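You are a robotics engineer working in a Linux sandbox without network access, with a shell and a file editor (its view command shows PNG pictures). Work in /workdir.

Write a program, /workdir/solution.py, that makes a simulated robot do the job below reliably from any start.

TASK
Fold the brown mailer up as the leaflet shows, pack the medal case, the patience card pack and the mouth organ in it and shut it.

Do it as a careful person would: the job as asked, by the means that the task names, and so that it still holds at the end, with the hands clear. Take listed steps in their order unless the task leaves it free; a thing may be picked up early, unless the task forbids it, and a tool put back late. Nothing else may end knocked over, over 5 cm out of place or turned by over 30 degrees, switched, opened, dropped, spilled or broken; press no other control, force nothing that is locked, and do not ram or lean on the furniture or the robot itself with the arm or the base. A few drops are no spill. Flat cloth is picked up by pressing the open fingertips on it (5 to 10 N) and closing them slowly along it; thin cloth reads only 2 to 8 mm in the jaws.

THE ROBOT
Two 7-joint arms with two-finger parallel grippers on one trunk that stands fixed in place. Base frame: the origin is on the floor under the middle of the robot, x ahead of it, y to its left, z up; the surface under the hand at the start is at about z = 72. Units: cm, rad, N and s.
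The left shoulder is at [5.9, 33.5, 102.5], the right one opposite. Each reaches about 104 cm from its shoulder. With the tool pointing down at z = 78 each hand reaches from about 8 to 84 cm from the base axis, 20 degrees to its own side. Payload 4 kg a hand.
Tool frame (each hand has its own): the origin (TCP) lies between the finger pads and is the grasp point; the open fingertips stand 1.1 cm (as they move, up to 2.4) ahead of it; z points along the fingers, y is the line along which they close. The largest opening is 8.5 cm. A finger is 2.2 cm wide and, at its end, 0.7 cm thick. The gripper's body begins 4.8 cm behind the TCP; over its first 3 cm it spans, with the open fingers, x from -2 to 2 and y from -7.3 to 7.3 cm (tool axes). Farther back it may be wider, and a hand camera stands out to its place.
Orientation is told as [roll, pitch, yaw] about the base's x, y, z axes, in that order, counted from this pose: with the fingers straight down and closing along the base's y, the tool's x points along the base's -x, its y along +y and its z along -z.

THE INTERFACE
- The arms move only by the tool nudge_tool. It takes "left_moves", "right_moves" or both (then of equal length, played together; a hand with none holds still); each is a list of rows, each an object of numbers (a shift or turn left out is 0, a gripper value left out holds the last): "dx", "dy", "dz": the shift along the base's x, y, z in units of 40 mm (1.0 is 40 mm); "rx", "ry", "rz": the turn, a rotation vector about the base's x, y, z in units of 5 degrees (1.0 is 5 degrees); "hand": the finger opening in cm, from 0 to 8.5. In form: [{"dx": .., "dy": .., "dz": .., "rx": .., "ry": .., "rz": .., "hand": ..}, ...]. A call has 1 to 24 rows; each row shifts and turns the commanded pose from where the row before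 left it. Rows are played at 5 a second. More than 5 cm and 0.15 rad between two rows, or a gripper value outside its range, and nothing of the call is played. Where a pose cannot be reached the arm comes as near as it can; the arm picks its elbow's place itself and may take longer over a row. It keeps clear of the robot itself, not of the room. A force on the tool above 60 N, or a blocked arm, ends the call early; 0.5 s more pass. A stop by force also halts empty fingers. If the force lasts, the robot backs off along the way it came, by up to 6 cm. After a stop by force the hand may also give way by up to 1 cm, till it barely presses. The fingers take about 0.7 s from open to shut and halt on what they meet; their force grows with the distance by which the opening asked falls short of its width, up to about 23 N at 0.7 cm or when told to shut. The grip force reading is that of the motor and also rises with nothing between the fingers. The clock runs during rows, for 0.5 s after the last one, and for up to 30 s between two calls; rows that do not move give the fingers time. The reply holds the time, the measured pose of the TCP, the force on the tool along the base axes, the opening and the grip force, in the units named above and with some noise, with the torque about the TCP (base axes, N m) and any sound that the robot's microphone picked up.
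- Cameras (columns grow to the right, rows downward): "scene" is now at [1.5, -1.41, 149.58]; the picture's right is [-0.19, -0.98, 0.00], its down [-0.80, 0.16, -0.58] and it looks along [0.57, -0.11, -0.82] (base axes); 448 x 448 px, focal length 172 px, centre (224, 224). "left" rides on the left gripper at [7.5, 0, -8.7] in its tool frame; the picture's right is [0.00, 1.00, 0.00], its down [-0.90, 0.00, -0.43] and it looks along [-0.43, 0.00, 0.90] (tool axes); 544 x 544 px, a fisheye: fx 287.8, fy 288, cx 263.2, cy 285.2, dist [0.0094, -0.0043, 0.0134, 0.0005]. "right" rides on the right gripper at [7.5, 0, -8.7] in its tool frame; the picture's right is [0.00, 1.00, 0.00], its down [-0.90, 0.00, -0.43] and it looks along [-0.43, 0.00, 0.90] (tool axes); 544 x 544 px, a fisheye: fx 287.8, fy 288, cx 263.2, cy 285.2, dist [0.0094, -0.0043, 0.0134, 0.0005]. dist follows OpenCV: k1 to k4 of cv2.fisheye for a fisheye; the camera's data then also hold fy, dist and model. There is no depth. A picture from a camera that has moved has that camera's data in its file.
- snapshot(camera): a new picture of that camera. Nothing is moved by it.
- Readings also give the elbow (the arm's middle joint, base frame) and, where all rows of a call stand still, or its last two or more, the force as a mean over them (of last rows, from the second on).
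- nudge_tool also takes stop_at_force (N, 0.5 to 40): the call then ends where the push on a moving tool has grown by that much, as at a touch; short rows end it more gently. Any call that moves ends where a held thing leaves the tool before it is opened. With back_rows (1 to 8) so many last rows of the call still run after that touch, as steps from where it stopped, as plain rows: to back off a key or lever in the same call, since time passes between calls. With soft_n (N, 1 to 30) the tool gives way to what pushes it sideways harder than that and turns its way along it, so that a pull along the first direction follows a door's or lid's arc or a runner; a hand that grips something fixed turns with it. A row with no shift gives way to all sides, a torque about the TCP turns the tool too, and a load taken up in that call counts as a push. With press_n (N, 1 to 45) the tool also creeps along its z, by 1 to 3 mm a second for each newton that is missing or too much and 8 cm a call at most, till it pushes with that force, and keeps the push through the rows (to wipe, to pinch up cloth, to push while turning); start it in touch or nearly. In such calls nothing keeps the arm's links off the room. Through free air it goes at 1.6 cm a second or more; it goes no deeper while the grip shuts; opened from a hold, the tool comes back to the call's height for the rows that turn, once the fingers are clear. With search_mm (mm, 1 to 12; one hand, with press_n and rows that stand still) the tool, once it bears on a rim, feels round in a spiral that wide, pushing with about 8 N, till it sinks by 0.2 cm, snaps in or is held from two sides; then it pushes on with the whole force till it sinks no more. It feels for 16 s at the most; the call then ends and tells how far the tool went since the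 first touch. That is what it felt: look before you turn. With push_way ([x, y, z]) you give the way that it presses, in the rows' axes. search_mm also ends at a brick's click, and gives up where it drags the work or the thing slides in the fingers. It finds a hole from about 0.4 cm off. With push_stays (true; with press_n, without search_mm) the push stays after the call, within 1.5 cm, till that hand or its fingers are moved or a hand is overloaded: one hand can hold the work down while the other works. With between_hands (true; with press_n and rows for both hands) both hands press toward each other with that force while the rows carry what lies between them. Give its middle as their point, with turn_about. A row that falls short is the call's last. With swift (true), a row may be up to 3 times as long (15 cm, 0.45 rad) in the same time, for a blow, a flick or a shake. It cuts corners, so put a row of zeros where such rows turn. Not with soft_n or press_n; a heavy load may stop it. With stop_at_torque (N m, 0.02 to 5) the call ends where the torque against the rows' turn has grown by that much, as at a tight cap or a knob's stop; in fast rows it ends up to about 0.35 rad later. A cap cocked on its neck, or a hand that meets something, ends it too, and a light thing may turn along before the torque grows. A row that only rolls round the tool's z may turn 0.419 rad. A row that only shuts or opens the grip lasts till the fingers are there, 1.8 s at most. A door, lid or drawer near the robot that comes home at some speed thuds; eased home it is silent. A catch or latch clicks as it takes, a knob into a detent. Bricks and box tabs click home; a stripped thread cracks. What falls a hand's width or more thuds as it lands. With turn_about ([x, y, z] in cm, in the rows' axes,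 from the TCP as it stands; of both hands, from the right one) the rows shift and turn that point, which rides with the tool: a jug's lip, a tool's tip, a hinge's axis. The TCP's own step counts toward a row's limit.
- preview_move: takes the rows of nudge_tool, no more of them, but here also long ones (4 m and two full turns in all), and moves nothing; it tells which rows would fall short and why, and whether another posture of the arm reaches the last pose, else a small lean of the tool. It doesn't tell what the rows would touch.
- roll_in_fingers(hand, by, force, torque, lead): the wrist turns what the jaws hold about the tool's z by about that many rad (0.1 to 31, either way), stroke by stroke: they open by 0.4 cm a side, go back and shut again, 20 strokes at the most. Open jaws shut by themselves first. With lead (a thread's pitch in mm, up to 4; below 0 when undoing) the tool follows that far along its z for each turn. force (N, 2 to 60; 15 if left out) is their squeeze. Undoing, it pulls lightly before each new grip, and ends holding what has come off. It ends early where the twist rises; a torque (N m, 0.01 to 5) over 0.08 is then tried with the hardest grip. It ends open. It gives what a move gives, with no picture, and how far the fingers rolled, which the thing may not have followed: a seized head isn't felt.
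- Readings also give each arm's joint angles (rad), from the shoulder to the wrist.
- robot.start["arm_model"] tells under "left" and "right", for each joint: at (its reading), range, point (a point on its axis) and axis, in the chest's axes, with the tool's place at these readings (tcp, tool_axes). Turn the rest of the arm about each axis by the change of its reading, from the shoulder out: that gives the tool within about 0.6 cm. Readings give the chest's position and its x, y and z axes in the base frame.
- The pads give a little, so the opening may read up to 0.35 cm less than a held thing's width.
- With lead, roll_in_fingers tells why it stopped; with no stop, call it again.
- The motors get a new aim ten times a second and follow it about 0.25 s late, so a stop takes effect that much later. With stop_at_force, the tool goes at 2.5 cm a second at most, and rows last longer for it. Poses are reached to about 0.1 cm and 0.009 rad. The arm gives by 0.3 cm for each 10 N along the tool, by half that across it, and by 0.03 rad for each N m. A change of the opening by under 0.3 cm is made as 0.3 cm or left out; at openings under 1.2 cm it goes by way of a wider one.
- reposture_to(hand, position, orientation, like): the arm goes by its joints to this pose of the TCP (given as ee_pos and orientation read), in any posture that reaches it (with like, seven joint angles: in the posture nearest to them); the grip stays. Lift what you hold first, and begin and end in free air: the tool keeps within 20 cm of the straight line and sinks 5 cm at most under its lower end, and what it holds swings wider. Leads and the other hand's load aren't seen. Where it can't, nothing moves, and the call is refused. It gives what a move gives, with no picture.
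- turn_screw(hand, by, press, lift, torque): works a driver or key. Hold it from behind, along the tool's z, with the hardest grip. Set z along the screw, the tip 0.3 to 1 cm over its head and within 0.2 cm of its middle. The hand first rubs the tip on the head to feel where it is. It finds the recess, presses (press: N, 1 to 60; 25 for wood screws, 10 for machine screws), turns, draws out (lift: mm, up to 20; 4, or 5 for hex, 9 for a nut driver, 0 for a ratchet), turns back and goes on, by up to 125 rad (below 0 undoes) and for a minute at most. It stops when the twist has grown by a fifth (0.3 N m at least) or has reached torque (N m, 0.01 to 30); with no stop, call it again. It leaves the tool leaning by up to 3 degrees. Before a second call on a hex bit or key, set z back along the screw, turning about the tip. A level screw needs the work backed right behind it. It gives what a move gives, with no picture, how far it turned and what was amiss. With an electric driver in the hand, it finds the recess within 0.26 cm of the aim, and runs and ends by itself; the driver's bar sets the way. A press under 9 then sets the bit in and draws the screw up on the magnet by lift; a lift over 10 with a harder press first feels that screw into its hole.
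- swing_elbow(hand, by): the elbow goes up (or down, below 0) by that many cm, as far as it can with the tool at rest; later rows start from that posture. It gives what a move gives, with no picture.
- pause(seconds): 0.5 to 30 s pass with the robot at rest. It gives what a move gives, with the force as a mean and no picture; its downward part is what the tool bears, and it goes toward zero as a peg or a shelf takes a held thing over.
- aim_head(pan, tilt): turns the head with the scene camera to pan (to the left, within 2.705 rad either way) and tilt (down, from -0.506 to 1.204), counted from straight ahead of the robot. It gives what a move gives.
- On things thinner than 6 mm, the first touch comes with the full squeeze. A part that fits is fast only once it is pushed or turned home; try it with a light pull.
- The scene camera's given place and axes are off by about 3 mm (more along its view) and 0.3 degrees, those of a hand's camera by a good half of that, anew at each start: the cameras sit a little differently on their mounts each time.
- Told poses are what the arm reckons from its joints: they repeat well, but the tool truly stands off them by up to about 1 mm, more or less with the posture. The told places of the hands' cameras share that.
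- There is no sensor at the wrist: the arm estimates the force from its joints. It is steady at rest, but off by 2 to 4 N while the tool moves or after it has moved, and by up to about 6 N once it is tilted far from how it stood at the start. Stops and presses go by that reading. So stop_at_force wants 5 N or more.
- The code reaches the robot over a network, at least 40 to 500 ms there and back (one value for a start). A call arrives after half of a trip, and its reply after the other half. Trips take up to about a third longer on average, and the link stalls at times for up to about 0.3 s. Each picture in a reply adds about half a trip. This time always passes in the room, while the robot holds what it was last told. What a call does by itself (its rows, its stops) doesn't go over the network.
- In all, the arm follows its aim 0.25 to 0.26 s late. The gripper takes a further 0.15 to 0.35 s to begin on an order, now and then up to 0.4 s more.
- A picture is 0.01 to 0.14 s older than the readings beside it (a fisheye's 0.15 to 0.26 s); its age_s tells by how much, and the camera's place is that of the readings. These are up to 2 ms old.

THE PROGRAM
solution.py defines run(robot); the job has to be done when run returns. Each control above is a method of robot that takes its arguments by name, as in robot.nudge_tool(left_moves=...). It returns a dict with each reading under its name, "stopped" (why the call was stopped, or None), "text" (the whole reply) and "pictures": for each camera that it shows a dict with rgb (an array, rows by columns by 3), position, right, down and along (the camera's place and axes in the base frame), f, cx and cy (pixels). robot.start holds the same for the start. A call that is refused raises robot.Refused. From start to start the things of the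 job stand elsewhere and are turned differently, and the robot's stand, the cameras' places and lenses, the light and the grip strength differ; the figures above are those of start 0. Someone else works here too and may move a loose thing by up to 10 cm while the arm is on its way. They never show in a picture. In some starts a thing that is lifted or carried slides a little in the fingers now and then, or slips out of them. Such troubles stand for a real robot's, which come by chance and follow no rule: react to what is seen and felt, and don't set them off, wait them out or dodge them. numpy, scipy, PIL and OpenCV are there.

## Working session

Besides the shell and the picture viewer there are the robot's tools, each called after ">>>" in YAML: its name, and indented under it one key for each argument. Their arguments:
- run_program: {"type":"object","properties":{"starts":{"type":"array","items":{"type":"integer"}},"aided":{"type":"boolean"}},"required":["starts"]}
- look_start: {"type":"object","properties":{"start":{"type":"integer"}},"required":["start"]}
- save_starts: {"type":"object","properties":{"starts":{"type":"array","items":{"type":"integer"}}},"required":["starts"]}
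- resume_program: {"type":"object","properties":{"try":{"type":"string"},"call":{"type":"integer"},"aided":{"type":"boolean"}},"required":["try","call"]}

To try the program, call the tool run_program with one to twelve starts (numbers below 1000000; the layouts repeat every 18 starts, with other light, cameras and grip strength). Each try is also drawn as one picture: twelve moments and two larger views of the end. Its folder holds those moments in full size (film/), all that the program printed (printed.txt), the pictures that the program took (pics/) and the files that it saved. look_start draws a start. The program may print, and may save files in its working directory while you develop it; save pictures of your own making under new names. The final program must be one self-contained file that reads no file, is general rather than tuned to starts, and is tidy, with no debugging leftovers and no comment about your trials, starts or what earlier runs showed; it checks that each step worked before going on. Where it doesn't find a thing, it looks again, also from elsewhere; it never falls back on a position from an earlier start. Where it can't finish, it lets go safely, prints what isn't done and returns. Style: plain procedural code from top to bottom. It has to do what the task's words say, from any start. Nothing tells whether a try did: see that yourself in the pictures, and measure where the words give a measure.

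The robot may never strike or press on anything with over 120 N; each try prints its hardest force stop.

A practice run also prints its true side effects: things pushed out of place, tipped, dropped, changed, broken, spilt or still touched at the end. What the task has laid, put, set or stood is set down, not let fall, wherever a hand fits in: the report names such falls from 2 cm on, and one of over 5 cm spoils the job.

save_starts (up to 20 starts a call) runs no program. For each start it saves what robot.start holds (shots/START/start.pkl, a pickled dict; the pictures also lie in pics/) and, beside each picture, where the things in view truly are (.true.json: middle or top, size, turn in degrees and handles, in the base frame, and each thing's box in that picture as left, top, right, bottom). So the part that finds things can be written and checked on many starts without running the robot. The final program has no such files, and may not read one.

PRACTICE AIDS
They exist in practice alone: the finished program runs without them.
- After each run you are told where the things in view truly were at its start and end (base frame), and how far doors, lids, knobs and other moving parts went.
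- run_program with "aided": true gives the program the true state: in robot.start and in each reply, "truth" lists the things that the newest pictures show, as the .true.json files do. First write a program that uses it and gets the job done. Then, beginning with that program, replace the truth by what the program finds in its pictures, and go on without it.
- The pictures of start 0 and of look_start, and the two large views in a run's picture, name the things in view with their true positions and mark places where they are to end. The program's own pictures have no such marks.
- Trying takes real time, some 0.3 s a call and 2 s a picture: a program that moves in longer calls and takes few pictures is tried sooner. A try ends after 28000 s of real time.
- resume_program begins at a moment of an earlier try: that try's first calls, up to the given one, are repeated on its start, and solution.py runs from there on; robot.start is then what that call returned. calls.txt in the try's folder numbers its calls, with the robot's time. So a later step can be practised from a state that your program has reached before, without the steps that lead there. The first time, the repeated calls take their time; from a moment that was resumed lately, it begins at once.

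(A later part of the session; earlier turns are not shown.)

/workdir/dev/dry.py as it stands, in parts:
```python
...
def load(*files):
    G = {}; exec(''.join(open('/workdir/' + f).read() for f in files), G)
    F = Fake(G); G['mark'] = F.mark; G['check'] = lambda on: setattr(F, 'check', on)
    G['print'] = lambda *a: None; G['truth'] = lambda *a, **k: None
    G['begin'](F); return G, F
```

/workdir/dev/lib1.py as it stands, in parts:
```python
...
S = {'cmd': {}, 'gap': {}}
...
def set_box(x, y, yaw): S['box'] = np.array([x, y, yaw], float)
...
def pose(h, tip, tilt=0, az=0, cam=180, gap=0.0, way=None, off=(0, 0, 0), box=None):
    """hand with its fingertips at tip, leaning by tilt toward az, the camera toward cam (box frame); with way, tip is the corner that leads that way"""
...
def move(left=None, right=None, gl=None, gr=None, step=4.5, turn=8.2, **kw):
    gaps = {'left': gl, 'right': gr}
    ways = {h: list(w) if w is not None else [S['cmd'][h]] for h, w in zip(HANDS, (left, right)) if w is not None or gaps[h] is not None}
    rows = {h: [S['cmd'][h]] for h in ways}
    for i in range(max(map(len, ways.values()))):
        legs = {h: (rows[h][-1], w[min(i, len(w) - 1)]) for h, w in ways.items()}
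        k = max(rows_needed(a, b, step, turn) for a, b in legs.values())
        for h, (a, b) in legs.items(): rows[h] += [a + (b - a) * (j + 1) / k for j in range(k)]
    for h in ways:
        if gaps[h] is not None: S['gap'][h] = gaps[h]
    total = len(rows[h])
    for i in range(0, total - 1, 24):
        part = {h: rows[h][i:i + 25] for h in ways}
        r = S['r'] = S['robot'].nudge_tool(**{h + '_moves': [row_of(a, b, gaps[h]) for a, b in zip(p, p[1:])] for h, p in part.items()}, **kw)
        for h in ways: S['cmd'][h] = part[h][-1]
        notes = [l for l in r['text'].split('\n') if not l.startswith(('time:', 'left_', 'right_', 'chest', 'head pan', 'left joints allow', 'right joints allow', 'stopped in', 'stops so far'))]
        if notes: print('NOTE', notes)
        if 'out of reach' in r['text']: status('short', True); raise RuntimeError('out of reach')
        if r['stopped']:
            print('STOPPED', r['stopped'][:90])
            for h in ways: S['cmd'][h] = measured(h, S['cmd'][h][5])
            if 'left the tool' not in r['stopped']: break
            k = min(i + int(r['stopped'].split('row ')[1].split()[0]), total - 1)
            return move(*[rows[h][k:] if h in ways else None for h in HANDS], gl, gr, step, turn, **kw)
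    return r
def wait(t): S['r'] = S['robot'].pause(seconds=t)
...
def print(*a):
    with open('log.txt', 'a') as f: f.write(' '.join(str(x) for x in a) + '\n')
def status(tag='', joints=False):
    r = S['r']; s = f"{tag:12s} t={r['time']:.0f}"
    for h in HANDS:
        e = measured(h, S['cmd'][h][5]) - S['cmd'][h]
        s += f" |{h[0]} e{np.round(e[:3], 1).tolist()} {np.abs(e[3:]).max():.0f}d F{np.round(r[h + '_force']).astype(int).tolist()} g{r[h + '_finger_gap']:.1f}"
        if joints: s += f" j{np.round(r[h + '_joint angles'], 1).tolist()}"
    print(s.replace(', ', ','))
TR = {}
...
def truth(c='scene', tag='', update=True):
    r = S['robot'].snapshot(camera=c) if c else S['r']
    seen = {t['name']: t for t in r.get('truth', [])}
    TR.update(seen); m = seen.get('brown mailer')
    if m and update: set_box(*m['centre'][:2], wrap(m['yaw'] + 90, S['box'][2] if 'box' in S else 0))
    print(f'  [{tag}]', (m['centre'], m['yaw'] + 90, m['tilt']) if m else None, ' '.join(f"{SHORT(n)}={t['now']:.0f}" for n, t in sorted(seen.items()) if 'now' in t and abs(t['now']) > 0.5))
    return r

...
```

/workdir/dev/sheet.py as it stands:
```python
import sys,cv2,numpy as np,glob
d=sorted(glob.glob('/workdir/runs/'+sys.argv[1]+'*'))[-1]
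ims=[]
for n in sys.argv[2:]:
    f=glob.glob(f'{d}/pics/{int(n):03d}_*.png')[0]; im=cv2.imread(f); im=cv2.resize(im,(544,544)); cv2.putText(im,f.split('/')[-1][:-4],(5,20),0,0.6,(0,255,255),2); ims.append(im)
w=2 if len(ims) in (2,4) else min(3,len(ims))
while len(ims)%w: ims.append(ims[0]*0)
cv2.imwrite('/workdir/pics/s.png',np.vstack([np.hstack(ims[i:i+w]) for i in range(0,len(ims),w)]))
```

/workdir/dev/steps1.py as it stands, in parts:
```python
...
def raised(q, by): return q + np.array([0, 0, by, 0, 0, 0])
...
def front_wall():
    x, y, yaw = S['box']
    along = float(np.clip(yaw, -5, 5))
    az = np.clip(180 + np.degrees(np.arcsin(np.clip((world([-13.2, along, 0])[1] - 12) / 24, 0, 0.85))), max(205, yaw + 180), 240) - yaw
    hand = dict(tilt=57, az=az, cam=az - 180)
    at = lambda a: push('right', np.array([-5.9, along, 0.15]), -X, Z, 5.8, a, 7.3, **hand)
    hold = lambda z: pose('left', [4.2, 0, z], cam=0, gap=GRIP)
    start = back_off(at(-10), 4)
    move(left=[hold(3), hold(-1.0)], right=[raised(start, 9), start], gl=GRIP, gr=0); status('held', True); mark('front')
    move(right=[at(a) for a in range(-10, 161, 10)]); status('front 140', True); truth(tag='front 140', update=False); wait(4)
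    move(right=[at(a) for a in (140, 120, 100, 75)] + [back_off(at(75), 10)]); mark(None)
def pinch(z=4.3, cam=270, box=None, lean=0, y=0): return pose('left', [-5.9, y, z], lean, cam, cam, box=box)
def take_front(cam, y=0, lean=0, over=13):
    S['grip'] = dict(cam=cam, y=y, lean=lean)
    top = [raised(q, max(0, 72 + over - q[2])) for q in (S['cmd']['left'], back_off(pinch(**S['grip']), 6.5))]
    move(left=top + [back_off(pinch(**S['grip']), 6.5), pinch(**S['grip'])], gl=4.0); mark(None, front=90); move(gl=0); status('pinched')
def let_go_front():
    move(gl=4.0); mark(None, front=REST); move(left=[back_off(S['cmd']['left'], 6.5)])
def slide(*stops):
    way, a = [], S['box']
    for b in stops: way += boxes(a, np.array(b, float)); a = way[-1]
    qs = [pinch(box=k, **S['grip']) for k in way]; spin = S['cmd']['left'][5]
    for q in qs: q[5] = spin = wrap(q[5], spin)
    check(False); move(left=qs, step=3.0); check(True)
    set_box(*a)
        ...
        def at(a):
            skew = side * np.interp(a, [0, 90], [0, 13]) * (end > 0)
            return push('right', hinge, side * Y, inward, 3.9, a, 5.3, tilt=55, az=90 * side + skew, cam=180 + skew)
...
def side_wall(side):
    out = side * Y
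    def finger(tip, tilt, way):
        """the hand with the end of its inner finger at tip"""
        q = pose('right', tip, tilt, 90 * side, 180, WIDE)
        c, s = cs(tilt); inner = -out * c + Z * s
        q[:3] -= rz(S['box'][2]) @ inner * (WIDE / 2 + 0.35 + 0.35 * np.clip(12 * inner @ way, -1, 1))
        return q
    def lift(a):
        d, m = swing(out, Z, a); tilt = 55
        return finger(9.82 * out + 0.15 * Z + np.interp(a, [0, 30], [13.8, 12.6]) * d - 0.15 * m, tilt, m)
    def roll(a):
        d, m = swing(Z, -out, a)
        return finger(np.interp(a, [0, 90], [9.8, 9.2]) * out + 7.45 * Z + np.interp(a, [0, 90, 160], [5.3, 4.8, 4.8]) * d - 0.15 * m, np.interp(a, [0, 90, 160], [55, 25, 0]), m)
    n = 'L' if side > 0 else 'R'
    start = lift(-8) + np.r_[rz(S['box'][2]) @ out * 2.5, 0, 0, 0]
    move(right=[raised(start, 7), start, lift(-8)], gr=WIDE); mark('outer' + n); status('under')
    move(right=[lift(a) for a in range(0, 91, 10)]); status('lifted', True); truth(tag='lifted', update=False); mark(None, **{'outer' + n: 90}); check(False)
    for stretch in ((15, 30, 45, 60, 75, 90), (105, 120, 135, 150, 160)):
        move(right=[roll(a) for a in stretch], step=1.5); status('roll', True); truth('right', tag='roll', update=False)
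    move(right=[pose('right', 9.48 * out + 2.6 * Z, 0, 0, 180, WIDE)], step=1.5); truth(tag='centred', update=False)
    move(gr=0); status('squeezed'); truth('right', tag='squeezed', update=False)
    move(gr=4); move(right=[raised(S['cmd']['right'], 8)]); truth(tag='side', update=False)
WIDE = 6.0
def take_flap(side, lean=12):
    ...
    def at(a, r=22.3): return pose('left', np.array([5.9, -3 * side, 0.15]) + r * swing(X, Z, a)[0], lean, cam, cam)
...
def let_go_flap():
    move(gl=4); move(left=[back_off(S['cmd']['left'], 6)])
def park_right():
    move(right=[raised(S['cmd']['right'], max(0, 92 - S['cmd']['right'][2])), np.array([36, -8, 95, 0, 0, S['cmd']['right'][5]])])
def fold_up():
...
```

```bash
cd /workdir; python3 - <<'E'
s=open('dev/steps1.py').read()
s=s.replace("move(right=[at(a) for a in range(-10, 161, 10)]); status('front 140', True)","move(right=[at(a) for a in range(-10, 131, 10)]); move(right=[at(a) for a in range(132, 159, 2)]); status('front 140', True)")
s=s.replace("pinch(**S['grip'])], gl=4.0); mark","pinch(**S['grip'])], gl=5.5); mark")
open('dev/steps1.py','w').write(s)
s=open('dev/lib1.py').read()
s=s.replace("            if 'left the tool' not in r['stopped']: break","            if 'passed its limit' in r['stopped']: status('force', True); raise RuntimeError(r['stopped'])\n            if 'left the tool' not in r['stopped']: break")
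open('dev/lib1.py','w').write(s)
E
./mk <<'E'
S['gap']={'left':0,'right':0}; truth()
fold_up()
E
```

```text
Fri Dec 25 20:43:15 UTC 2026
```

>>> resume_program:
  try: "028_start13"
  call: 5
  aided: true

```text
start 13: the program ran to its end; ended at 197 s after 97 calls; force stops 0; side effects: post box front is still touched; post box left side is still touched; post box left inner is still touched; post box does not stay where it was left; picture: runs/030_start13/film.png
truly, at the start (base frame, cm): brown mailer middle [62.0, 27.9, 72.1], turned -90.0 degrees; medal case middle [68.6, -22.4, 74.0], turned -147.0 degrees; brown mailer inside top [62.4, 27.9, 72.3], turned -90.0 degrees; patience card pack middle [63.1, -14.3, 74.0], turned -161.0 degrees; mouth organ middle [59.0, -5.7, 74.1], turned -145.0 degrees; yellow job board middle [63.6, -14.0, 72.6], turned -151.0 degrees; brown mailer front wall middle [52.5, 27.9, 72.1], turned to 0.0 degrees (shut 90.0, open 0.0); brown mailer right front ear middle [52.6, 15.8, 72.1], turned to -0.0 degrees (shut 90.0, open 0.0); brown mailer right outer wall middle [62.0, 14.4, 72.1], turned to -0.0 degrees (shut 90.0, open 0.0); brown mailer right wall top middle [62.0, 10.4, 72.1], turned to 0.0 degrees (shut 90.0, open 0.0); brown mailer left front ear middle [52.7, 40.0, 72.1], turned to -0.0 degrees (shut 90.0, open 0.0); brown mailer right inner wall middle [62.0, 6.5, 72.1], turned to 0.0 degrees (shut 90.0, open 0.0); brown mailer back wall middle [71.6, 27.9, 72.1], turned to -0.0 degrees (shut 90.0, open 0.0); brown mailer left outer wall middle [62.1, 41.4, 72.1], turned to -0.0 degrees (shut 90.0, open 0.0); brown mailer right back ear middle [71.4, 15.7, 72.1], turned to 0.0 degrees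 (shut 90.0, open 0.0); brown mailer left wall top middle [62.1, 45.4, 72.1], turned to 0.0 degrees (shut 90.0, open 0.0)
truly, at the end (base frame, cm): brown mailer middle [54.5, 28.0, 72.2], turned 46.0 degrees; medal case middle [68.6, -22.4, 74.0], turned -147.0 degrees; brown mailer inside top [54.2, 28.3, 72.4], turned 46.0 degrees; patience card pack middle [63.1, -14.3, 74.0], turned -161.0 degrees; mouth organ middle [59.0, -5.7, 74.1], turned -145.0 degrees; brown mailer left inner wall middle [49.6, 22.9, 77.5], turned to 108.7 degrees (shut 90.0, open 0.0); brown mailer left wall top middle [47.7, 21.1, 79.9], turned to 28.3 degrees (shut 90.0, open 0.0); brown mailer left outer wall middle [47.6, 21.0, 75.9], turned to 89.3 degrees (shut 90.0, open 0.0); brown mailer front wall middle [58.8, 23.9, 75.8], turned to 90.0 degrees (shut 90.0, open 0.0); brown mailer left front ear middle [50.2, 19.0, 75.8], turned to 89.5 degrees (shut 90.0, open 0.0); brown mailer left back ear middle [44.4, 24.6, 76.5], turned to 89.2 degrees (shut 90.0, open 0.0); brown mailer right front ear middle [63.6, 32.7, 75.7], turned to 86.6 degrees (shut 90.0, open 0.0); brown mailer right inner wall middle [62.8, 36.5, 80.7], turned to 36.6 degrees (shut 90.0, open 0.0); brown mailer back wall middle [49.3, 33.2, 75.6], turned to 67.2 degrees (shut 90.0, open 0.0); brown mailer right outer wall middle [63.1, 36.8, 74.9], turned to 48.2 degrees (shut 90.0, open 0.0); brown mailer right wall top middle [64.8, 38.5, 77.9], turned to 53.7 degrees (shut 90.0, open 0.0)
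truly, parts that move: brown mailer front wall turns from 90 (shut) to 0 (open) degrees: 0 at the start, 0 to 147.5 on the way, 90 at the end; brown mailer right front ear turns from 90 (shut) to 0 (open) degrees: -0 at the start, -28.9 to 148.8 on the way, 86.6 at the end; brown mailer right outer wall turns from 90 (shut) to 0 (open) degrees: -0 at the start, -0 to 90.3 on the way, 48.2 at the end; brown mailer right wall top turns from 90 (shut) to 0 (open) degrees: 0 at the start, 0 to 98.7 on the way, 53.7 at the end; brown mailer left front ear turns from 90 (shut) to 0 (open) degrees: -0 at the start, -28.9 to 146.9 on the way, 89.5 at the end; brown mailer right inner wall turns from 90 (shut) to 0 (open) degrees: 0 at the start, 0 to 73.6 on the way, 36.6 at the end; brown mailer back wall turns from 90 (shut) to 0 (open) degrees: -0 at the start, -0 to 134.4 on the way, 67.2 at the end; brown mailer left outer wall turns from 90 (shut) to 0 (open) degrees: -0 at the start, -0.1 to 90.3 on the way, 89.3 at the end
```

```bash
cd /workdir; ./lg | sed 's/ j\[[^]]*\]//g'
```

```text
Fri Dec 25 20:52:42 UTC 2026
runs/030_start13 102 197.4 s nudge_tool
  [] ([51.5, 27.4, 72.2], 24.0, 0) 
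held         t=16 |l e[-0.0,-0.1,1.0] 0d F[-8,-1,26] g6.5 |r e[0.0,0.0,0.1] 0d F[-2,4,-6] g0.0
front 140    t=23 |l e[0.2,-0.0,1.1] 0d F[-2,0,23] g6.2 |r e[-0.2,0.0,0.9] 0d F[-8,-4,6] g0.0
  [front 140] ([51.8, 27.5, 72.1], 23.0, 0) FW=147 LFE=-26 RBE=1 RFE=-26
  [] ([51.8, 27.5, 72.1], 23.0, 0) FW=86 LFE=-13 RBE=1 RFE=-13
STOPPED stopped in row 3 (left hand): the held thing left the tool; the commanded pose is now the 
pinched      t=37 |l e[-0.1,-0.0,0.0] 0d F[1,-2,2] g0.3 |r e[0.0,0.1,0.1] 0d F[-2,4,-4] g0.0
  [] ([57.5, 27.0, 72.2], 135.0, 0) FW=86 LFE=-13 RFE=-13
held         t=50 |l e[-0.1,0.0,0.0] 0d F[-3,2,1] g0.0 |r e[0.1,0.1,1.1] 1d F[-5,-2,14] g6.0
back 140     t=55 |l e[-0.0,-0.0,0.1] 0d F[-2,3,2] g0.0 |r e[0.2,0.2,1.1] 1d F[-4,-2,14] g6.1
  [back 140] ([57.7, 27.1, 72.2], 135.0, 0) BW=134 FW=86 LFE=-13 LWT=1 L=8 TF=3
STOPPED stopped in row 2 (right hand): the held thing left the tool; the commanded pose is now the
  [] ([57.7, 27.0, 72.2], 135.0, 0) BW=72 FW=86 LFE=-13 LWT=1 L=1 TF=2
pinched      t=73 |l e[0.1,0.1,0.0] 0d F[2,-1,1] g0.3 |r e[-0.0,-0.0,-0.0] 0d F[-2,4,-6] g0.0
  [] ([57.7, 27.0, 72.2], 135.0, 0) BW=71 FW=90 LFE=-13 LWT=1 L=1 RFE=-13
frontearL    t=80 |l e[0.1,0.0,0.1] 0d F[3,-4,2] g0.3 |r e[-0.1,-0.0,-0.1] 0d F[-1,3,-4] g0.0
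  [frontearL] ([57.7, 27.0, 72.2], 135.0, 0) BW=69 FW=90 LFE=147 LWT=1 L=1 RFE=-13
backearL     t=91 |l e[0.1,0.1,0.0] 0d F[1,0,4] g0.3 |r e[-0.0,0.0,-0.0] 0d F[-3,3,-3] g0.0
  [backearL] ([57.7, 27.1, 72.2], 135.0, 0) BW=66 FW=90 LBE=146 LFE=85 LWT=1 L=1 RFE=-13
  [ears] ([57.7, 27.0, 72.2], 135.0, 0) BW=64 FW=90 LBE=83 LFE=85 LWT=1 RFE=-13
  [] ([54.8, 28.3, 72.2], -48.0, 0) BW=61 FW=89 LBE=83 LFE=85 RFE=-13
frontearR    t=114 |l e[0.0,0.1,0.1] 0d F[-2,-1,2] g0.3 |r e[-0.1,-0.1,-0.2] 0d F[-3,2,-4] g0.0
  [frontearR] ([54.8, 28.3, 72.2], -48.0, 0) BW=62 FW=90 LBE=83 LFE=85 RFE=149
backearR     t=125 |l e[0.1,0.1,0.1] 0d F[-1,-2,3] g0.3 |r e[-0.1,0.0,-0.1] 0d F[-4,4,-5] g0.0
  [backearR] ([54.9, 28.3, 72.2], -47.0, 0) BW=65 FW=89 LBE=83 LFE=85 L=-1 RBE=142 RFE=86
  [ears] ([54.9, 28.3, 72.2], -47.0, 0) BW=63 FW=89 LBE=83 LFE=85 RBE=81 RFE=86
flap held    t=140 |l e[-0.0,0.0,-0.0] 0d F[0,-3,2] g0.3 |r e[-0.1,0.0,-0.1] 0d F[-1,3,-4] g0.0
  [] ([54.7, 28.5, 72.2], -48.0, 0) BW=88 FW=86 L=2 RBE=81 RFE=86
under        t=143 |l e[-0.0,0.0,-0.0] 0d F[1,-3,2] g0.3 |r e[-0.1,-0.0,-0.1] 0d F[-2,1,-4] g6.0
lifted       t=145 |l e[-0.0,0.0,-0.0] 0d F[0,-2,4] g0.3 |r e[-0.1,-0.0,-0.1] 0d F[-4,2,-3] g6.1
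  [lifted] ([54.6, 28.7, 72.2], -48.0, 0) BW=87 FW=86 L=2 RBE=89 RFE=89 RIW=6 ROW=84 RWT=7 TF=1
roll         t=147 |l e[0.0,0.0,0.0] 0d F[1,-1,4] g0.3 |r e[-0.1,-0.0,-0.1] 0d F[-2,0,-1] g6.1
  [roll] ([54.7, 28.8, 72.2], -48.0, 0) BW=88 FW=86 L=2 RBE=90 RFE=90 RIW=12 ROW=90 RWT=79 TF=1
roll         t=149 |l e[-0.0,-0.0,-0.0] 0d F[0,-4,4] g0.3 |r e[-0.1,0.0,0.0] 0d F[0,2,0] g6.1
  [roll] ([54.4, 28.6, 72.2], -47.0, 0) BW=87 FW=86 L=2 RBE=90 RFE=90 RIW=60 ROW=90 RWT=99 TF=1
  [centred] ([54.4, 28.7, 72.2], -47.0, 0) BW=87 FW=86 L=2 RBE=89 RFE=89 RIW=55 ROW=89 RWT=98 TF=1
squeezed     t=152 |l e[-0.2,-0.2,0.1] 1d F[-2,-4,5] g0.3 |r e[0.0,0.1,0.2] 1d F[1,2,1] g2.4
  [squeezed] ([54.1, 28.3, 72.3], -47.0, 1) BW=87 FW=86 L=2 RBE=90 RFE=89 RIW=74 ROW=89 RWT=91 TF=1
  [side] ([54.2, 28.7, 72.3], -47.0, 1) BW=87 FW=86 L=2 RBE=84 RFE=86 RIW=37 ROW=50 RWT=54 TF=1
  [] ([54.2, 28.7, 72.1], -47.0, 0) BW=73 FW=86 LBE=83 LFE=85 L=1 RBE=81 RIW=37 RWT=54 TF=1
pinched      t=170 |l e[-0.0,0.0,-0.1] 0d F[0,-1,1] g0.3 |r e[-0.1,0.1,-0.1] 0d F[-1,0,-4] g4.0
  [] ([54.6, 28.2, 72.2], 135.0, 0) BW=68 FW=89 LBE=83 LFE=84 RBE=81 RFE=86 RIW=37 ROW=48 RWT=54
under        t=184 |l e[0.0,0.0,-0.1] 0d F[0,-1,3] g0.3 |r e[-0.0,0.0,0.0] 0d F[-1,4,-5] g6.1
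lifted       t=186 |l e[-0.0,0.0,-0.0] 0d F[1,-1,2] g0.3 |r e[0.0,0.0,-0.0] 0d F[-1,2,-5] g6.0
  [lifted] ([54.6, 28.2, 72.2], 135.0, 0) FW=90 LBE=87 LFE=89 LIW=6 LOW=85 LWT=7 RFE=86 RIW=37 ROW=48 RWT=54
roll         t=189 |l e[0.0,0.1,-0.1] 0d F[2,0,0] g0.3 |r e[-0.0,0.1,0.2] 0d F[-5,-1,-1] g6.1
  [roll] ([54.6, 28.2, 72.2], 135.0, 0) BW=67 FW=90 LBE=99 LFE=90 LIW=26 LOW=90 LWT=62 RFE=86 RIW=37 ROW=48
roll         t=191 |l e[-0.2,-0.2,-0.1] 0d F[-2,-5,3] g0.3 |r e[0.6,0.5,1.2] 1d F[6,7,8] g6.3
  [roll] ([54.4, 27.9, 72.1], 135.0, 0) BW=67 FW=90 LBE=89 LFE=90 LIW=102 LOW=89 LWT=35 RFE=86 RIW=37 ROW=48
  [centred] ([54.4, 27.9, 72.1], 136.0, 0) BW=67 FW=90 LBE=89 LFE=90 LIW=105 LOW=89 LWT=32 RFE=86 RIW=37 ROW=48 RWT=54
squeezed     t=194 |l e[-0.4,-0.4,-0.1] 0d F[-4,-7,0] g0.3 |r e[0.7,0.6,1.2] 1d F[6,7,8] g4.5
  [squeezed] ([54.2, 27.6, 72.1], 136.0, 0) BW=67 FW=90 LBE=89 LFE=90 LIW=109 LOW=89 LWT=30 RFE=86 RIW=37 ROW=48 RWT=54
NOTE ["right hand out of reach, approached as far as the arm can: row 1 (row 1: the arm can't take that pose from this posture; short by 0.0 cm and 0.052 rad)"]
short        t=197 |l e[-0.1,-0.0,-0.1] 0d F[-2,-4,4] g0.3 |r e[1.0,1.0,1.4] 3d F[0,4,-4] g4.5
()
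    ~~~~~~~^^
  File "solution.py", line 234, in fold_up
    side_wall(1)
    ~~~~~~~~~^^^
  File "solution.py", line 206, in side_wall
    move(gr=4); move(right=[raised(S['cmd']['right'], 8)]); truth(tag='side', update=False)
    ~~~~^^^^^^
  File "solution.py", line 67, in move
    if 'out of reach' in r['text']: status('short', True); raise RuntimeError('out of reach')
                                                           ^^^^^^^^^^^^^^^^^^^^^^^^^^^^^^^^^^
RuntimeError: out of reach
```

```bash
cd /workdir; ls runs/030*/pics/*right.png | sed 's/.*\///' | tr '\n' ' '; awk '$2>136 && $2<160' runs/030*/calls.txt | tr '\n' ';'; n=$(ls runs/030*/pics/*right.png | sed 's/.*\///; s/_.*//' | sed -n '2,4p' | tr '\n' ' '); python3 dev/sheet.py 030 $n
```

```text
087_right.png 089_right.png 093_right.png 113_right.png 115_right.png 119_right.png 62 137.9 s nudge_tool;63 139.0 s nudge_tool;64 140.5 s nudge_tool;65 140.6 s snapshot;66 142.6 s nudge_tool;67 145.3 s nudge_tool;68 145.5 s snapshot;69 147.4 s nudge_tool;70 147.5 s snapshot;71 149.3 s nudge_tool;72 149.4 s snapshot;73 150.3 s nudge_tool;74 150.4 s snapshot;75 152.0 s nudge_tool;76 152.1 s snapshot;77 153.4 s nudge_tool;78 154.5 s nudge_tool;79 154.6 s snapshot;80 157.5 s nudge_tool;81 159.0 s nudge_tool;
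```

View /workdir/pics/s.png

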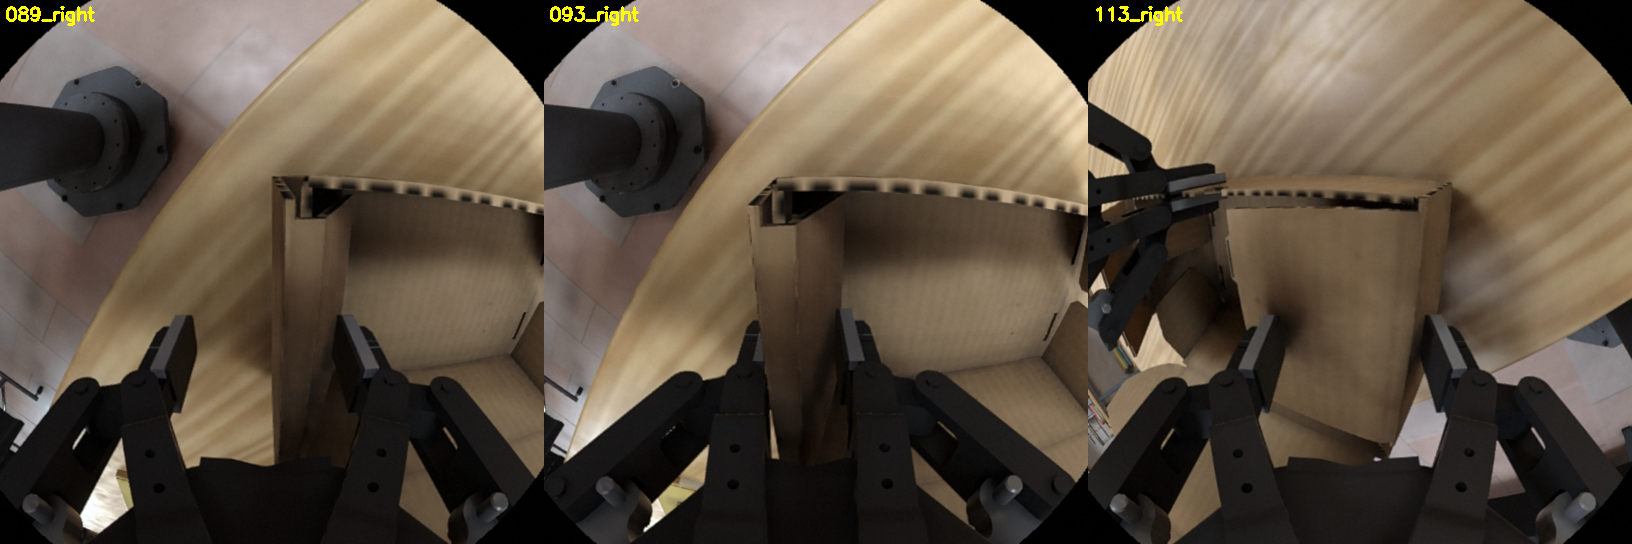

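```bash
cd /workdir; ./mk <<'E'
S['gap']={'left':0,'right':6}; set_box(54.4,28.7,313)
side=-1; out=side*Y
def T(tag):
    status(tag); truth('right',tag=tag,update=False)
    return TR['brown mailer right wall top']['now']+TR['brown mailer right inner wall']['now']>176
at=lambda y,z,tilt=0,g=2.0: pose('right', y*out+z*Z, tilt, 90*side, 180, g)
def tries():
    move(right=[at(8.9,0.9)],gr=5.0); T('low')
    move(gr=0)
    if T('sq low'): return
    wait(2)
    if T('waited'): return
    for i in range(2):
        move(gr=3.2); move(gr=0)
        if T('again'): return
    move(right=[at(9.2,0.9,8)],step=0.2,turn=1.5)
    if T('roll out'): return
    move(right=[at(9.2,0.9,-6)],step=0.2,turn=1.5)
    if T('roll in'): return
    move(right=[at(9.2,0.9,0)]); move(gr=3.2); move(right=[at(9.2,3.8,0)]); move(gr=0)
    if T('high'): return
tries()
move(gr=4); T('opened'); move(right=[raised(S['cmd']['right'], 9)]); T('off')
E
```

```text
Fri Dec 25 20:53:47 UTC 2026
```

>>> resume_program:
  try: "030_start13"
  call: 74
  aided: true

```text
start 13: the program ran to its end; ended at 157 s after 8 calls; force stops 0; side effects: post box flap is still touched; picture: runs/031_start13/film.png
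truly, at the start (base frame, cm): brown mailer middle [62.0, 27.9, 72.1], turned -90.0 degrees; medal case middle [68.6, -22.4, 74.0], turned -147.0 degrees; brown mailer inside top [62.4, 27.9, 72.3], turned -90.0 degrees; patience card pack middle [63.1, -14.3, 74.0], turned -161.0 degrees; mouth organ middle [59.0, -5.7, 74.1], turned -145.0 degrees; yellow job board middle [63.6, -14.0, 72.6], turned -151.0 degrees; brown mailer front wall middle [52.5, 27.9, 72.1], turned to 0.0 degrees (shut 90.0, open 0.0); brown mailer right front ear middle [52.6, 15.8, 72.1], turned to -0.0 degrees (shut 90.0, open 0.0); brown mailer right outer wall middle [62.0, 14.4, 72.1], turned to -0.0 degrees (shut 90.0, open 0.0); brown mailer right wall top middle [62.0, 10.4, 72.1], turned to 0.0 degrees (shut 90.0, open 0.0); brown mailer left front ear middle [52.7, 40.0, 72.1], turned to -0.0 degrees (shut 90.0, open 0.0); brown mailer right inner wall middle [62.0, 6.5, 72.1], turned to 0.0 degrees (shut 90.0, open 0.0); brown mailer back wall middle [71.6, 27.9, 72.1], turned to -0.0 degrees (shut 90.0, open 0.0); brown mailer left outer wall middle [62.1, 41.4, 72.1], turned to -0.0 degrees (shut 90.0, open 0.0); brown mailer right back ear middle [71.4, 15.7, 72.1], turned to 0.0 degrees (shut 90.0, open 0.0); brown mailer left wall top middle [62.1, 45.4, 72.1], turned to 0.0 degrees (shut 90.0, open 0.0)
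truly, at the end (base frame, cm): brown mailer middle [54.4, 28.8, 72.2], turned -138.0 degrees; brown mailer inside top [54.7, 28.5, 72.3], turned -138.0 degrees; mouth organ middle [59.0, -5.7, 74.1], turned -145.0 degrees; brown mailer tuck flap middle [58.8, 24.0, 94.2], turned to 1.0 degrees (shut 90.0, open 0.0); brown mailer right wall top middle [47.4, 22.4, 79.5], turned to 78.3 degrees (shut 90.0, open 0.0); brown mailer right lid wing middle [50.3, 16.4, 85.2], turned to 0.1 degrees (shut 90.0, open 0.0); brown mailer right inner wall middle [47.7, 22.7, 76.0], turned to 101.0 degrees (shut 90.0, open 0.0); brown mailer right outer wall middle [47.2, 22.2, 75.8], turned to 89.7 degrees (shut 90.0, open 0.0); brown mailer right back ear middle [49.7, 19.9, 75.8], turned to 89.5 degrees (shut 90.0, open 0.0); brown mailer right front ear middle [45.1, 25.0, 75.8], turned to 89.5 degrees (shut 90.0, open 0.0); brown mailer lid middle [58.8, 24.1, 85.2], turned to 1.9 degrees (shut 90.0, open 0.0); brown mailer back wall middle [58.6, 24.3, 75.8], turned to 87.0 degrees (shut 90.0, open 0.0); brown mailer front wall middle [50.3, 33.4, 75.8], turned to 86.0 degrees (shut 90.0, open 0.0); brown mailer left lid wing middle [67.2, 31.8, 85.2], turned to 0.2 degrees (shut 90.0, open 0.0); brown mailer left front ear middle [59.3, 38.0, 75.9], turned to 84.5 degrees (shut 90.0, open 0.0); brown mailer left back ear middle [64.0, 32.9, 75.8], turned to 82.9 degrees (shut 90.0, open 0.0)
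truly, parts that move: brown mailer front wall turns from 90 (shut) to 0 (open) degrees: 0 at the start, 0 to 147.5 on the way, 86 at the end; brown mailer right front ear turns from 90 (shut) to 0 (open) degrees: -0 at the start, -28.9 to 148.8 on the way, 89.5 at the end; brown mailer right outer wall turns from 90 (shut) to 0 (open) degrees: -0 at the start, -0 to 90.3 on the way, 89.7 at the end; brown mailer right wall top turns from 90 (shut) to 0 (open) degrees: 0 at the start, 0 to 98.7 on the way, 78.3 at the end; brown mailer left front ear turns from 90 (shut) to 0 (open) degrees: -0 at the start, -28.9 to 146.9 on the way, 84.5 at the end; brown mailer right inner wall turns from 90 (shut) to 0 (open) degrees: 0 at the start, 0 to 110.1 on the way, 101 at the end; brown mailer back wall turns from 90 (shut) to 0 (open) degrees: -0 at the start, -0 to 134.4 on the way, 87 at the end; brown mailer left outer wall turns from 90 (shut) to 0 (open) degrees: -0 at the start, -0.1 to 0.3 on the way, 0.3 at the end
```

```bash
cd /workdir; ./lg | sed 's/ j\[[^]]*\]//g'
```

```text
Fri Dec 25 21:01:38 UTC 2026
runs/031_start13 82 157.3 s snapshot
low          t=152 |l e[0.0,-0.0,0.0] 0d F[0,-3,4] g0.3 |r e[0.0,0.0,0.0] 0d F[2,0,-1] g5.0
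  [low] ([54.4, 28.7, 72.2], -47.0, 0) BW=87 FW=86 LBE=83 LFE=85 L=2 RBE=89 RFE=89 RIW=58 ROW=89 RWT=98 TF=1
sq low       t=154 |l e[0.1,0.1,0.1] 0d F[3,0,5] g0.3 |r e[-0.1,-0.0,0.1] 0d F[-3,-1,0] g1.0
  [sq low] ([54.8, 29.1, 72.3], -48.0, 1) BW=87 FW=86 LBE=83 LFE=84 L=2 RBE=90 RFE=90 RIW=110 ROW=90 RWT=70 TF=1
opened       t=156 |l e[-0.0,-0.0,-0.0] 0d F[-1,-2,2] g0.3 |r e[-0.2,-0.1,0.1] 0d F[-1,1,-3] g4.0
  [opened] ([54.4, 28.8, 72.2], -48.0, 0) BW=87 FW=86 LBE=83 LFE=84 L=2 RBE=90 RFE=90 RIW=101 ROW=90 RWT=78 TF=1
off          t=157 |l e[-0.0,-0.0,-0.0] 0d F[-1,-2,2] g0.3 |r e[0.1,0.1,-0.0] 0d F[0,2,-3] g4.0
  [off] ([54.4, 28.8, 72.2], -48.0, 0) BW=87 FW=86 LBE=83 LFE=84 L=2 RBE=90 RFE=90 RIW=101 ROW=90 RWT=78 TF=1
```

```bash
cd /workdir; python3 - <<'E'
s=open('dev/steps1.py').read()
a=s.index("    move(right=[pose('right', 9.48 * out + 2.6 * Z"); b=s.index("WIDE = 6.0")
s=s[:a]+'''    move(right=[pose('right', 9.2 * out + 0.75 * Z, 0, 0, 180, 2.0)], gr=5.0, step=1.5); truth(tag='centred', update=False)
    move(gr=0); status('squeezed'); truth('right', tag='squeezed', update=False)
    move(gr=4); move(right=[raised(S['cmd']['right'], 9)]); truth(tag='side', update=False)
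'''+s[b:]
open('dev/steps1.py','w').write(s)
E
./mk <<'E'
S['gap']={'left':0,'right':4}; set_box(54.4,28.8,312)
park_right()
let_go_flap(); truth()
take_front(270, -3, 10, over=29)
slide((57,30,400),(54.5,27,495)); set_box(54.5,27,135); truth()
side_wall(1)
park_right()
slide((52,24,70),(49,20,10)); let_go_front(); truth()
E
python3 - <<'E'
import json,glob,numpy as np
for s in range(18):
    T={}
    for f in glob.glob(f'/workdir/shots/{s}/**/*.true.json',recursive=True):
        j=json.load(open(f)); j=j if isinstance(j,list) else j.get('things',j)
        for t in j: T[t['name']]=t
    o=f'{s:2d}'
    for n in ('yellow job board','medal case','patience card pack','mouth organ'):
        t=T[n]; c=np.array(t['centre']); y=t['yaw']
        o+=f" | {c[0]:.0f},{c[1]:.0f},{y:.0f}"
        if n[0]!='y':
            d=[np.linalg.norm(c+30.95*np.array([np.sin(l)*np.cos(a),np.sin(l)*np.sin(a),np.cos(l)])-[5.9,-33.5,102.5]) for l in np.radians([10,25]) for a in np.radians([y,y+180])]
            o+=f" r{min(d[:2]):.0f}/{min(d[2:]):.0f}"
    print(o)
print({k:v for k,v in T['medal case'].items()}, T['mouth organ']['size'], T['patience card pack']['size'], T['yellow job board']['size'])
E
```

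```text
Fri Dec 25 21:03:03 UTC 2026
 0 | 65,-21,-11 | 67,-12,-7 r60/54 | 66,-21,-21 r57/51 | 64,-30,-5 r53/45
 1 | 62,-22,-117 | 71,-26,-113 r63/60 | 62,-22,-127 r53/48 | 53,-18,-111 r47/43
 2 | 62,-24,-57 | 70,-19,-53 r64/62 | 62,-25,-67 r56/55 | 54,-30,-51 r45/42
 3 | 75,-15,62 | 66,-11,66 r60/56 | 75,-15,52 r67/62 | 83,-20,68 r76/72
 4 | 69,-24,34 | 63,-16,38 r55/48 | 69,-24,24 r59/51 | 74,-32,40 r64/58Traceback (most recent call last):
  File "<stdin>", line 9, in <module>
KeyError: 'yellow job board'
```

>>> resume_program:
  try: "031_start13"
  call: 82
  aided: true

```text
start 13: the program ran to its end; ended at 210 s after 30 calls; force stops 0; side effects: none; picture: runs/032_start13/film.png
truly, at the start (base frame, cm): brown mailer middle [62.0, 27.9, 72.1], turned -90.0 degrees; medal case middle [68.6, -22.4, 74.0], turned -147.0 degrees; brown mailer inside top [62.4, 27.9, 72.3], turned -90.0 degrees; patience card pack middle [63.1, -14.3, 74.0], turned -161.0 degrees; mouth organ middle [59.0, -5.7, 74.1], turned -145.0 degrees; yellow job board middle [63.6, -14.0, 72.6], turned -151.0 degrees; brown mailer front wall middle [52.5, 27.9, 72.1], turned to 0.0 degrees (shut 90.0, open 0.0); brown mailer right front ear middle [52.6, 15.8, 72.1], turned to -0.0 degrees (shut 90.0, open 0.0); brown mailer right outer wall middle [62.0, 14.4, 72.1], turned to -0.0 degrees (shut 90.0, open 0.0); brown mailer right wall top middle [62.0, 10.4, 72.1], turned to 0.0 degrees (shut 90.0, open 0.0); brown mailer left front ear middle [52.7, 40.0, 72.1], turned to -0.0 degrees (shut 90.0, open 0.0); brown mailer right inner wall middle [62.0, 6.5, 72.1], turned to 0.0 degrees (shut 90.0, open 0.0); brown mailer back wall middle [71.6, 27.9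, 72.1], turned to -0.0 degrees (shut 90.0, open 0.0); brown mailer left outer wall middle [62.1, 41.4, 72.1], turned to -0.0 degrees (shut 90.0, open 0.0); brown mailer right back ear middle [71.4, 15.7, 72.1], turned to 0.0 degrees (shut 90.0, open 0.0); brown mailer left wall top middle [62.1, 45.4, 72.1], turned to 0.0 degrees (shut 90.0, open 0.0)
truly, at the end (base frame, cm): brown mailer middle [49.0, 20.1, 72.1], turned -80.0 degrees; medal case middle [68.6, -22.4, 74.0], turned -147.0 degrees; brown mailer inside top [49.4, 20.1, 72.3], turned -80.0 degrees; patience card pack middle [63.1, -14.3, 74.0], turned -161.0 degrees; mouth organ middle [59.0, -5.7, 74.1], turned -145.0 degrees; brown mailer right wall top middle [50.7, 10.7, 79.5], turned to 79.6 degrees (shut 90.0, open 0.0); brown mailer front wall middle [43.2, 19.0, 75.8], turned to 90.1 degrees (shut 90.0, open 0.0); brown mailer right inner wall middle [50.6, 11.1, 76.0], turned to 99.7 degrees (shut 90.0, open 0.0); brown mailer right outer wall middle [50.7, 10.4, 75.8], turned to 89.7 degrees (shut 90.0, open 0.0); brown mailer lid middle [56.2, 21.4, 85.1], turned to 0.5 degrees (shut 90.0, open 0.0); brown mailer right back ear middle [54.3, 11.3, 75.9], turned to 89.5 degrees (shut 90.0, open 0.0); brown mailer right lid wing middle [58.3, 10.1, 85.1], turned to 0.1 degrees (shut 90.0, open 0.0); brown mailer back wall middle [55.2, 21.2, 75.8], turned to 83.3 degrees (shut 90.0, open 0.0); brown mailer left wall top middle [47.3, 29.4, 79.6], turned to 69.3 degrees (shut 90.0, open 0.0); brown mailer left front ear middle [44.1, 28.8, 75.7], turned to 89.6 degrees (shut 90.0, open 0.0); brown mailer tuck flap middle [57.1, 21.5, 94.1], turned to 1.2 degrees (shut 90.0, open 0.0)
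truly, parts that move: brown mailer front wall turns from 90 (shut) to 0 (open) degrees: 0 at the start, 0 to 90.1 on the way, 90.1 at the end; brown mailer right front ear turns from 90 (shut) to 0 (open) degrees: -0 at the start, -0 to 89.8 on the way, 89.5 at the end; brown mailer right outer wall turns from 90 (shut) to 0 (open) degrees: -0 at the start, -0 to 90.2 on the way, 89.7 at the end; brown mailer right wall top turns from 90 (shut) to 0 (open) degrees: 0 at the start, 0 to 98 on the way, 79.6 at the end; brown mailer left front ear turns from 90 (shut) to 0 (open) degrees: -0 at the start, -0 to 89.6 on the way, 89.6 at the end; brown mailer right inner wall turns from 90 (shut) to 0 (open) degrees: 0 at the start, 0 to 110.1 on the way, 99.7 at the end; brown mailer back wall turns from 90 (shut) to 0 (open) degrees: -0 at the start, -0 to 87.4 on the way, 83.3 at the end; brown mailer left outer wall turns from 90 (shut) to 0 (open) degrees: -0 at the start, -0 to 90 on the way, 89.9 at the end
```

```bash
cd /workdir; ./lg | sed 's/ j\[[^]]*\]//g'
```

```text
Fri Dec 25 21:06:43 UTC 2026
runs/032_start13 112 210.2 s snapshot
  [] ([54.5, 28.8, 72.1], -48.0, 0) BW=87 FW=86 LBE=83 LFE=84 L=1 RIW=100 ROW=90 RWT=79 TF=1
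pinched      t=172 |l e[-0.1,-0.0,0.1] 0d F[1,-2,3] g0.3 |r e[-0.0,-0.1,0.0] 0d F[0,-1,-3] g4.0
  [] ([54.5, 27.1, 72.2], 135.0, 0) BW=83 FW=90 LBE=83 LFE=84 L=1 RFE=90 RIW=100 ROW=90 RWT=79
under        t=186 |l e[-0.1,0.0,0.1] 0d F[0,0,0] g0.3 |r e[-0.1,-0.1,0.1] 0d F[-1,3,-5] g6.0
lifted       t=189 |l e[-0.1,0.0,0.1] 0d F[1,-2,2] g0.3 |r e[-0.1,-0.1,0.1] 0d F[-2,4,-6] g6.0
  [lifted] ([54.6, 27.1, 72.2], 135.0, 0) FW=90 LBE=88 LFE=89 LIW=6 LOW=84 LWT=7 RFE=90 RIW=100 ROW=90 RWT=79
roll         t=192 |l e[-0.1,-0.1,0.1] 0d F[1,-2,3] g0.3 |r e[-0.1,-0.1,0.2] 0d F[-2,2,-3] g6.1
  [roll] ([54.5, 27.1, 72.2], 135.0, 0) BW=83 FW=90 LBE=90 LFE=90 LIW=11 LOW=90 LWT=77 RIW=100 ROW=90 RWT=79
roll         t=194 |l e[-0.1,-0.0,0.1] 0d F[-3,-2,2] g0.3 |r e[-0.0,-0.1,0.1] 0d F[0,2,-2] g6.1
  [roll] ([54.5, 27.1, 72.1], 136.0, 0) FW=90 LBE=90 LFE=90 LIW=72 LOW=90 LWT=87 RBE=90 RIW=100 ROW=90 RWT=80
  [centred] ([54.5, 27.1, 72.2], 136.0, 0) BW=84 FW=90 LBE=89 LFE=90 LIW=73 LOW=89 LWT=88 RBE=90 RIW=100 ROW=90 RWT=80
squeezed     t=198 |l e[0.0,0.1,0.1] 0d F[2,0,2] g0.3 |r e[-0.1,-0.1,0.3] 0d F[-1,0,0] g0.9
  [squeezed] ([54.6, 27.2, 72.2], 135.0, 0) BW=83 FW=90 LBE=90 LFE=90 LIW=110 LOW=90 LWT=70 RBE=90 RIW=100 RWT=80
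  [side] ([54.6, 27.1, 72.2], 135.0, 0) FW=90 LBE=90 LFE=90 LIW=110 LOW=90 LWT=69 L=1 RBE=90 RIW=100 RWT=80
  [] ([49.0, 20.1, 72.1], 10.0, 0) BW=83 FW=90 LFE=90 LIW=109 LWT=69 RBE=90 RIW=100 RWT=80 TF=1
```

```bash
cd /workdir; python3 - <<'E'
import json,glob,numpy as np
for s in range(18):
    T={}
    for f in glob.glob(f'/workdir/shots/{s}/**/*.true.json',recursive=True):
        j=json.load(open(f)); j=j if isinstance(j,list) else j.get('things',j)
        for t in j: T[t['name']]=t
    o=f'{s:2d}'
    for n in ('yellow job board','medal case','patience card pack','mouth organ'):
        if n not in T: o+=' | -'; continue
        t=T[n]; c=np.array(t['centre']); y=t['yaw']
        o+=f" | {c[0]:.0f},{c[1]:.0f},{y:.0f}"
        if n[0]!='y':
            d=[np.linalg.norm(c+30.95*np.array([np.sin(l)*np.cos(a),np.sin(l)*np.sin(a),np.cos(l)])-[5.9,-33.5,102.5]) for l in np.radians([10,25]) for a in np.radians([y,y+180])]
            o+=f" r{min(d[:2]):.0f}/{min(d[2:]):.0f}"
    if s>=5: print(o)
    if s in (0,13): print([(n,T[n]['size']) for n in ('yellow job board','medal case','patience card pack','mouth organ')], T['medal case'])
E
```

```text
[('yellow job board', [16.0, 30.0, 1.2]), ('medal case', [9.0, 5.0, 1.7]), ('patience card pack', [6.8, 4.7, 1.7]), ('mouth organ', [10.0, 2.7, 1.9])] {'name': 'medal case', 'centre': [66.9, -11.5, 74.0], 'size': [9.0, 5.0, 1.7], 'yaw': -7.0, 'tilt': 0, 'foot_top_z': [73.2, 74.9], 'box': [46, 310, 84, 363]}
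 5 | - | 67,-33,130 r58/54 | 74,-27,116 r67/65 | 82,-21,132 r74/71
 6 | 69,-23,89 | 59,-23,93 r54/54 | 69,-23,79 r63/61 | 79,-23,95 r73/74
 7 | - | 66,-0,3 r64/57 | 66,-10,-11 r61/54 | 66,-20,5 r56/49
 8 | 65,-22,102 | 56,-25,106 r50/51 | 65,-22,92 r60/59 | 74,-21,108 r69/69
 9 | 71,-21,73 | 61,-18,77 r55/52 | 71,-20,63 r63/59 | 80,-24,79 r73/71
10 | 70,-28,111 | 61,-32,115 r53/52 | 70,-28,101 r64/64 | 79,-25,117 r72/70
11 | 60,-28,62 | 51,-24,66 r43/40 | 60,-28,52 r51/46 | 68,-33,68 r60/58
12 | 62,-18,-5 | 62,-8,-1 r57/50 | 62,-18,-15 r54/47 | 61,-28,1 r50/42
13 | 64,-14,-151 | 69,-22,-147 r59/52 | 63,-14,-161 r55/47 | 59,-6,-145 r55/47
[('yellow job board', [16.0, 30.0, 1.2]), ('medal case', [9.0, 5.0, 1.7]), ('patience card pack', [6.8, 4.7, 1.7]), ('mouth organ', [10.0, 2.7, 1.9])] {'name': 'medal case', 'centre': [68.6, -22.4, 74.0], 'size': [9.0, 5.0, 1.7], 'yaw': -147.0, 'tilt': 0, 'foot_top_z': [73.2, 74.9], 'box': [20, 299, 62, 347]}
14 | 64,-26,-95 | 74,-26,-91 r68/68 | 64,-26,-105 r57/55 | 54,-25,-89 r49/49
15 | 64,-16,121 | 55,-22,125 r49/48 | 63,-16,111 r60/61 | 72,-11,127 r68/66
16 | 65,-6,-108 | 74,-9,-104 r70/66 | 65,-7,-118 r61/55 | 56,-3,-102 r55/50
17 | 65,-19,-102 | 75,-20,-98 r69/67 | 65,-19,-112 r58/54 | 56,-17,-96 r51/49
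```

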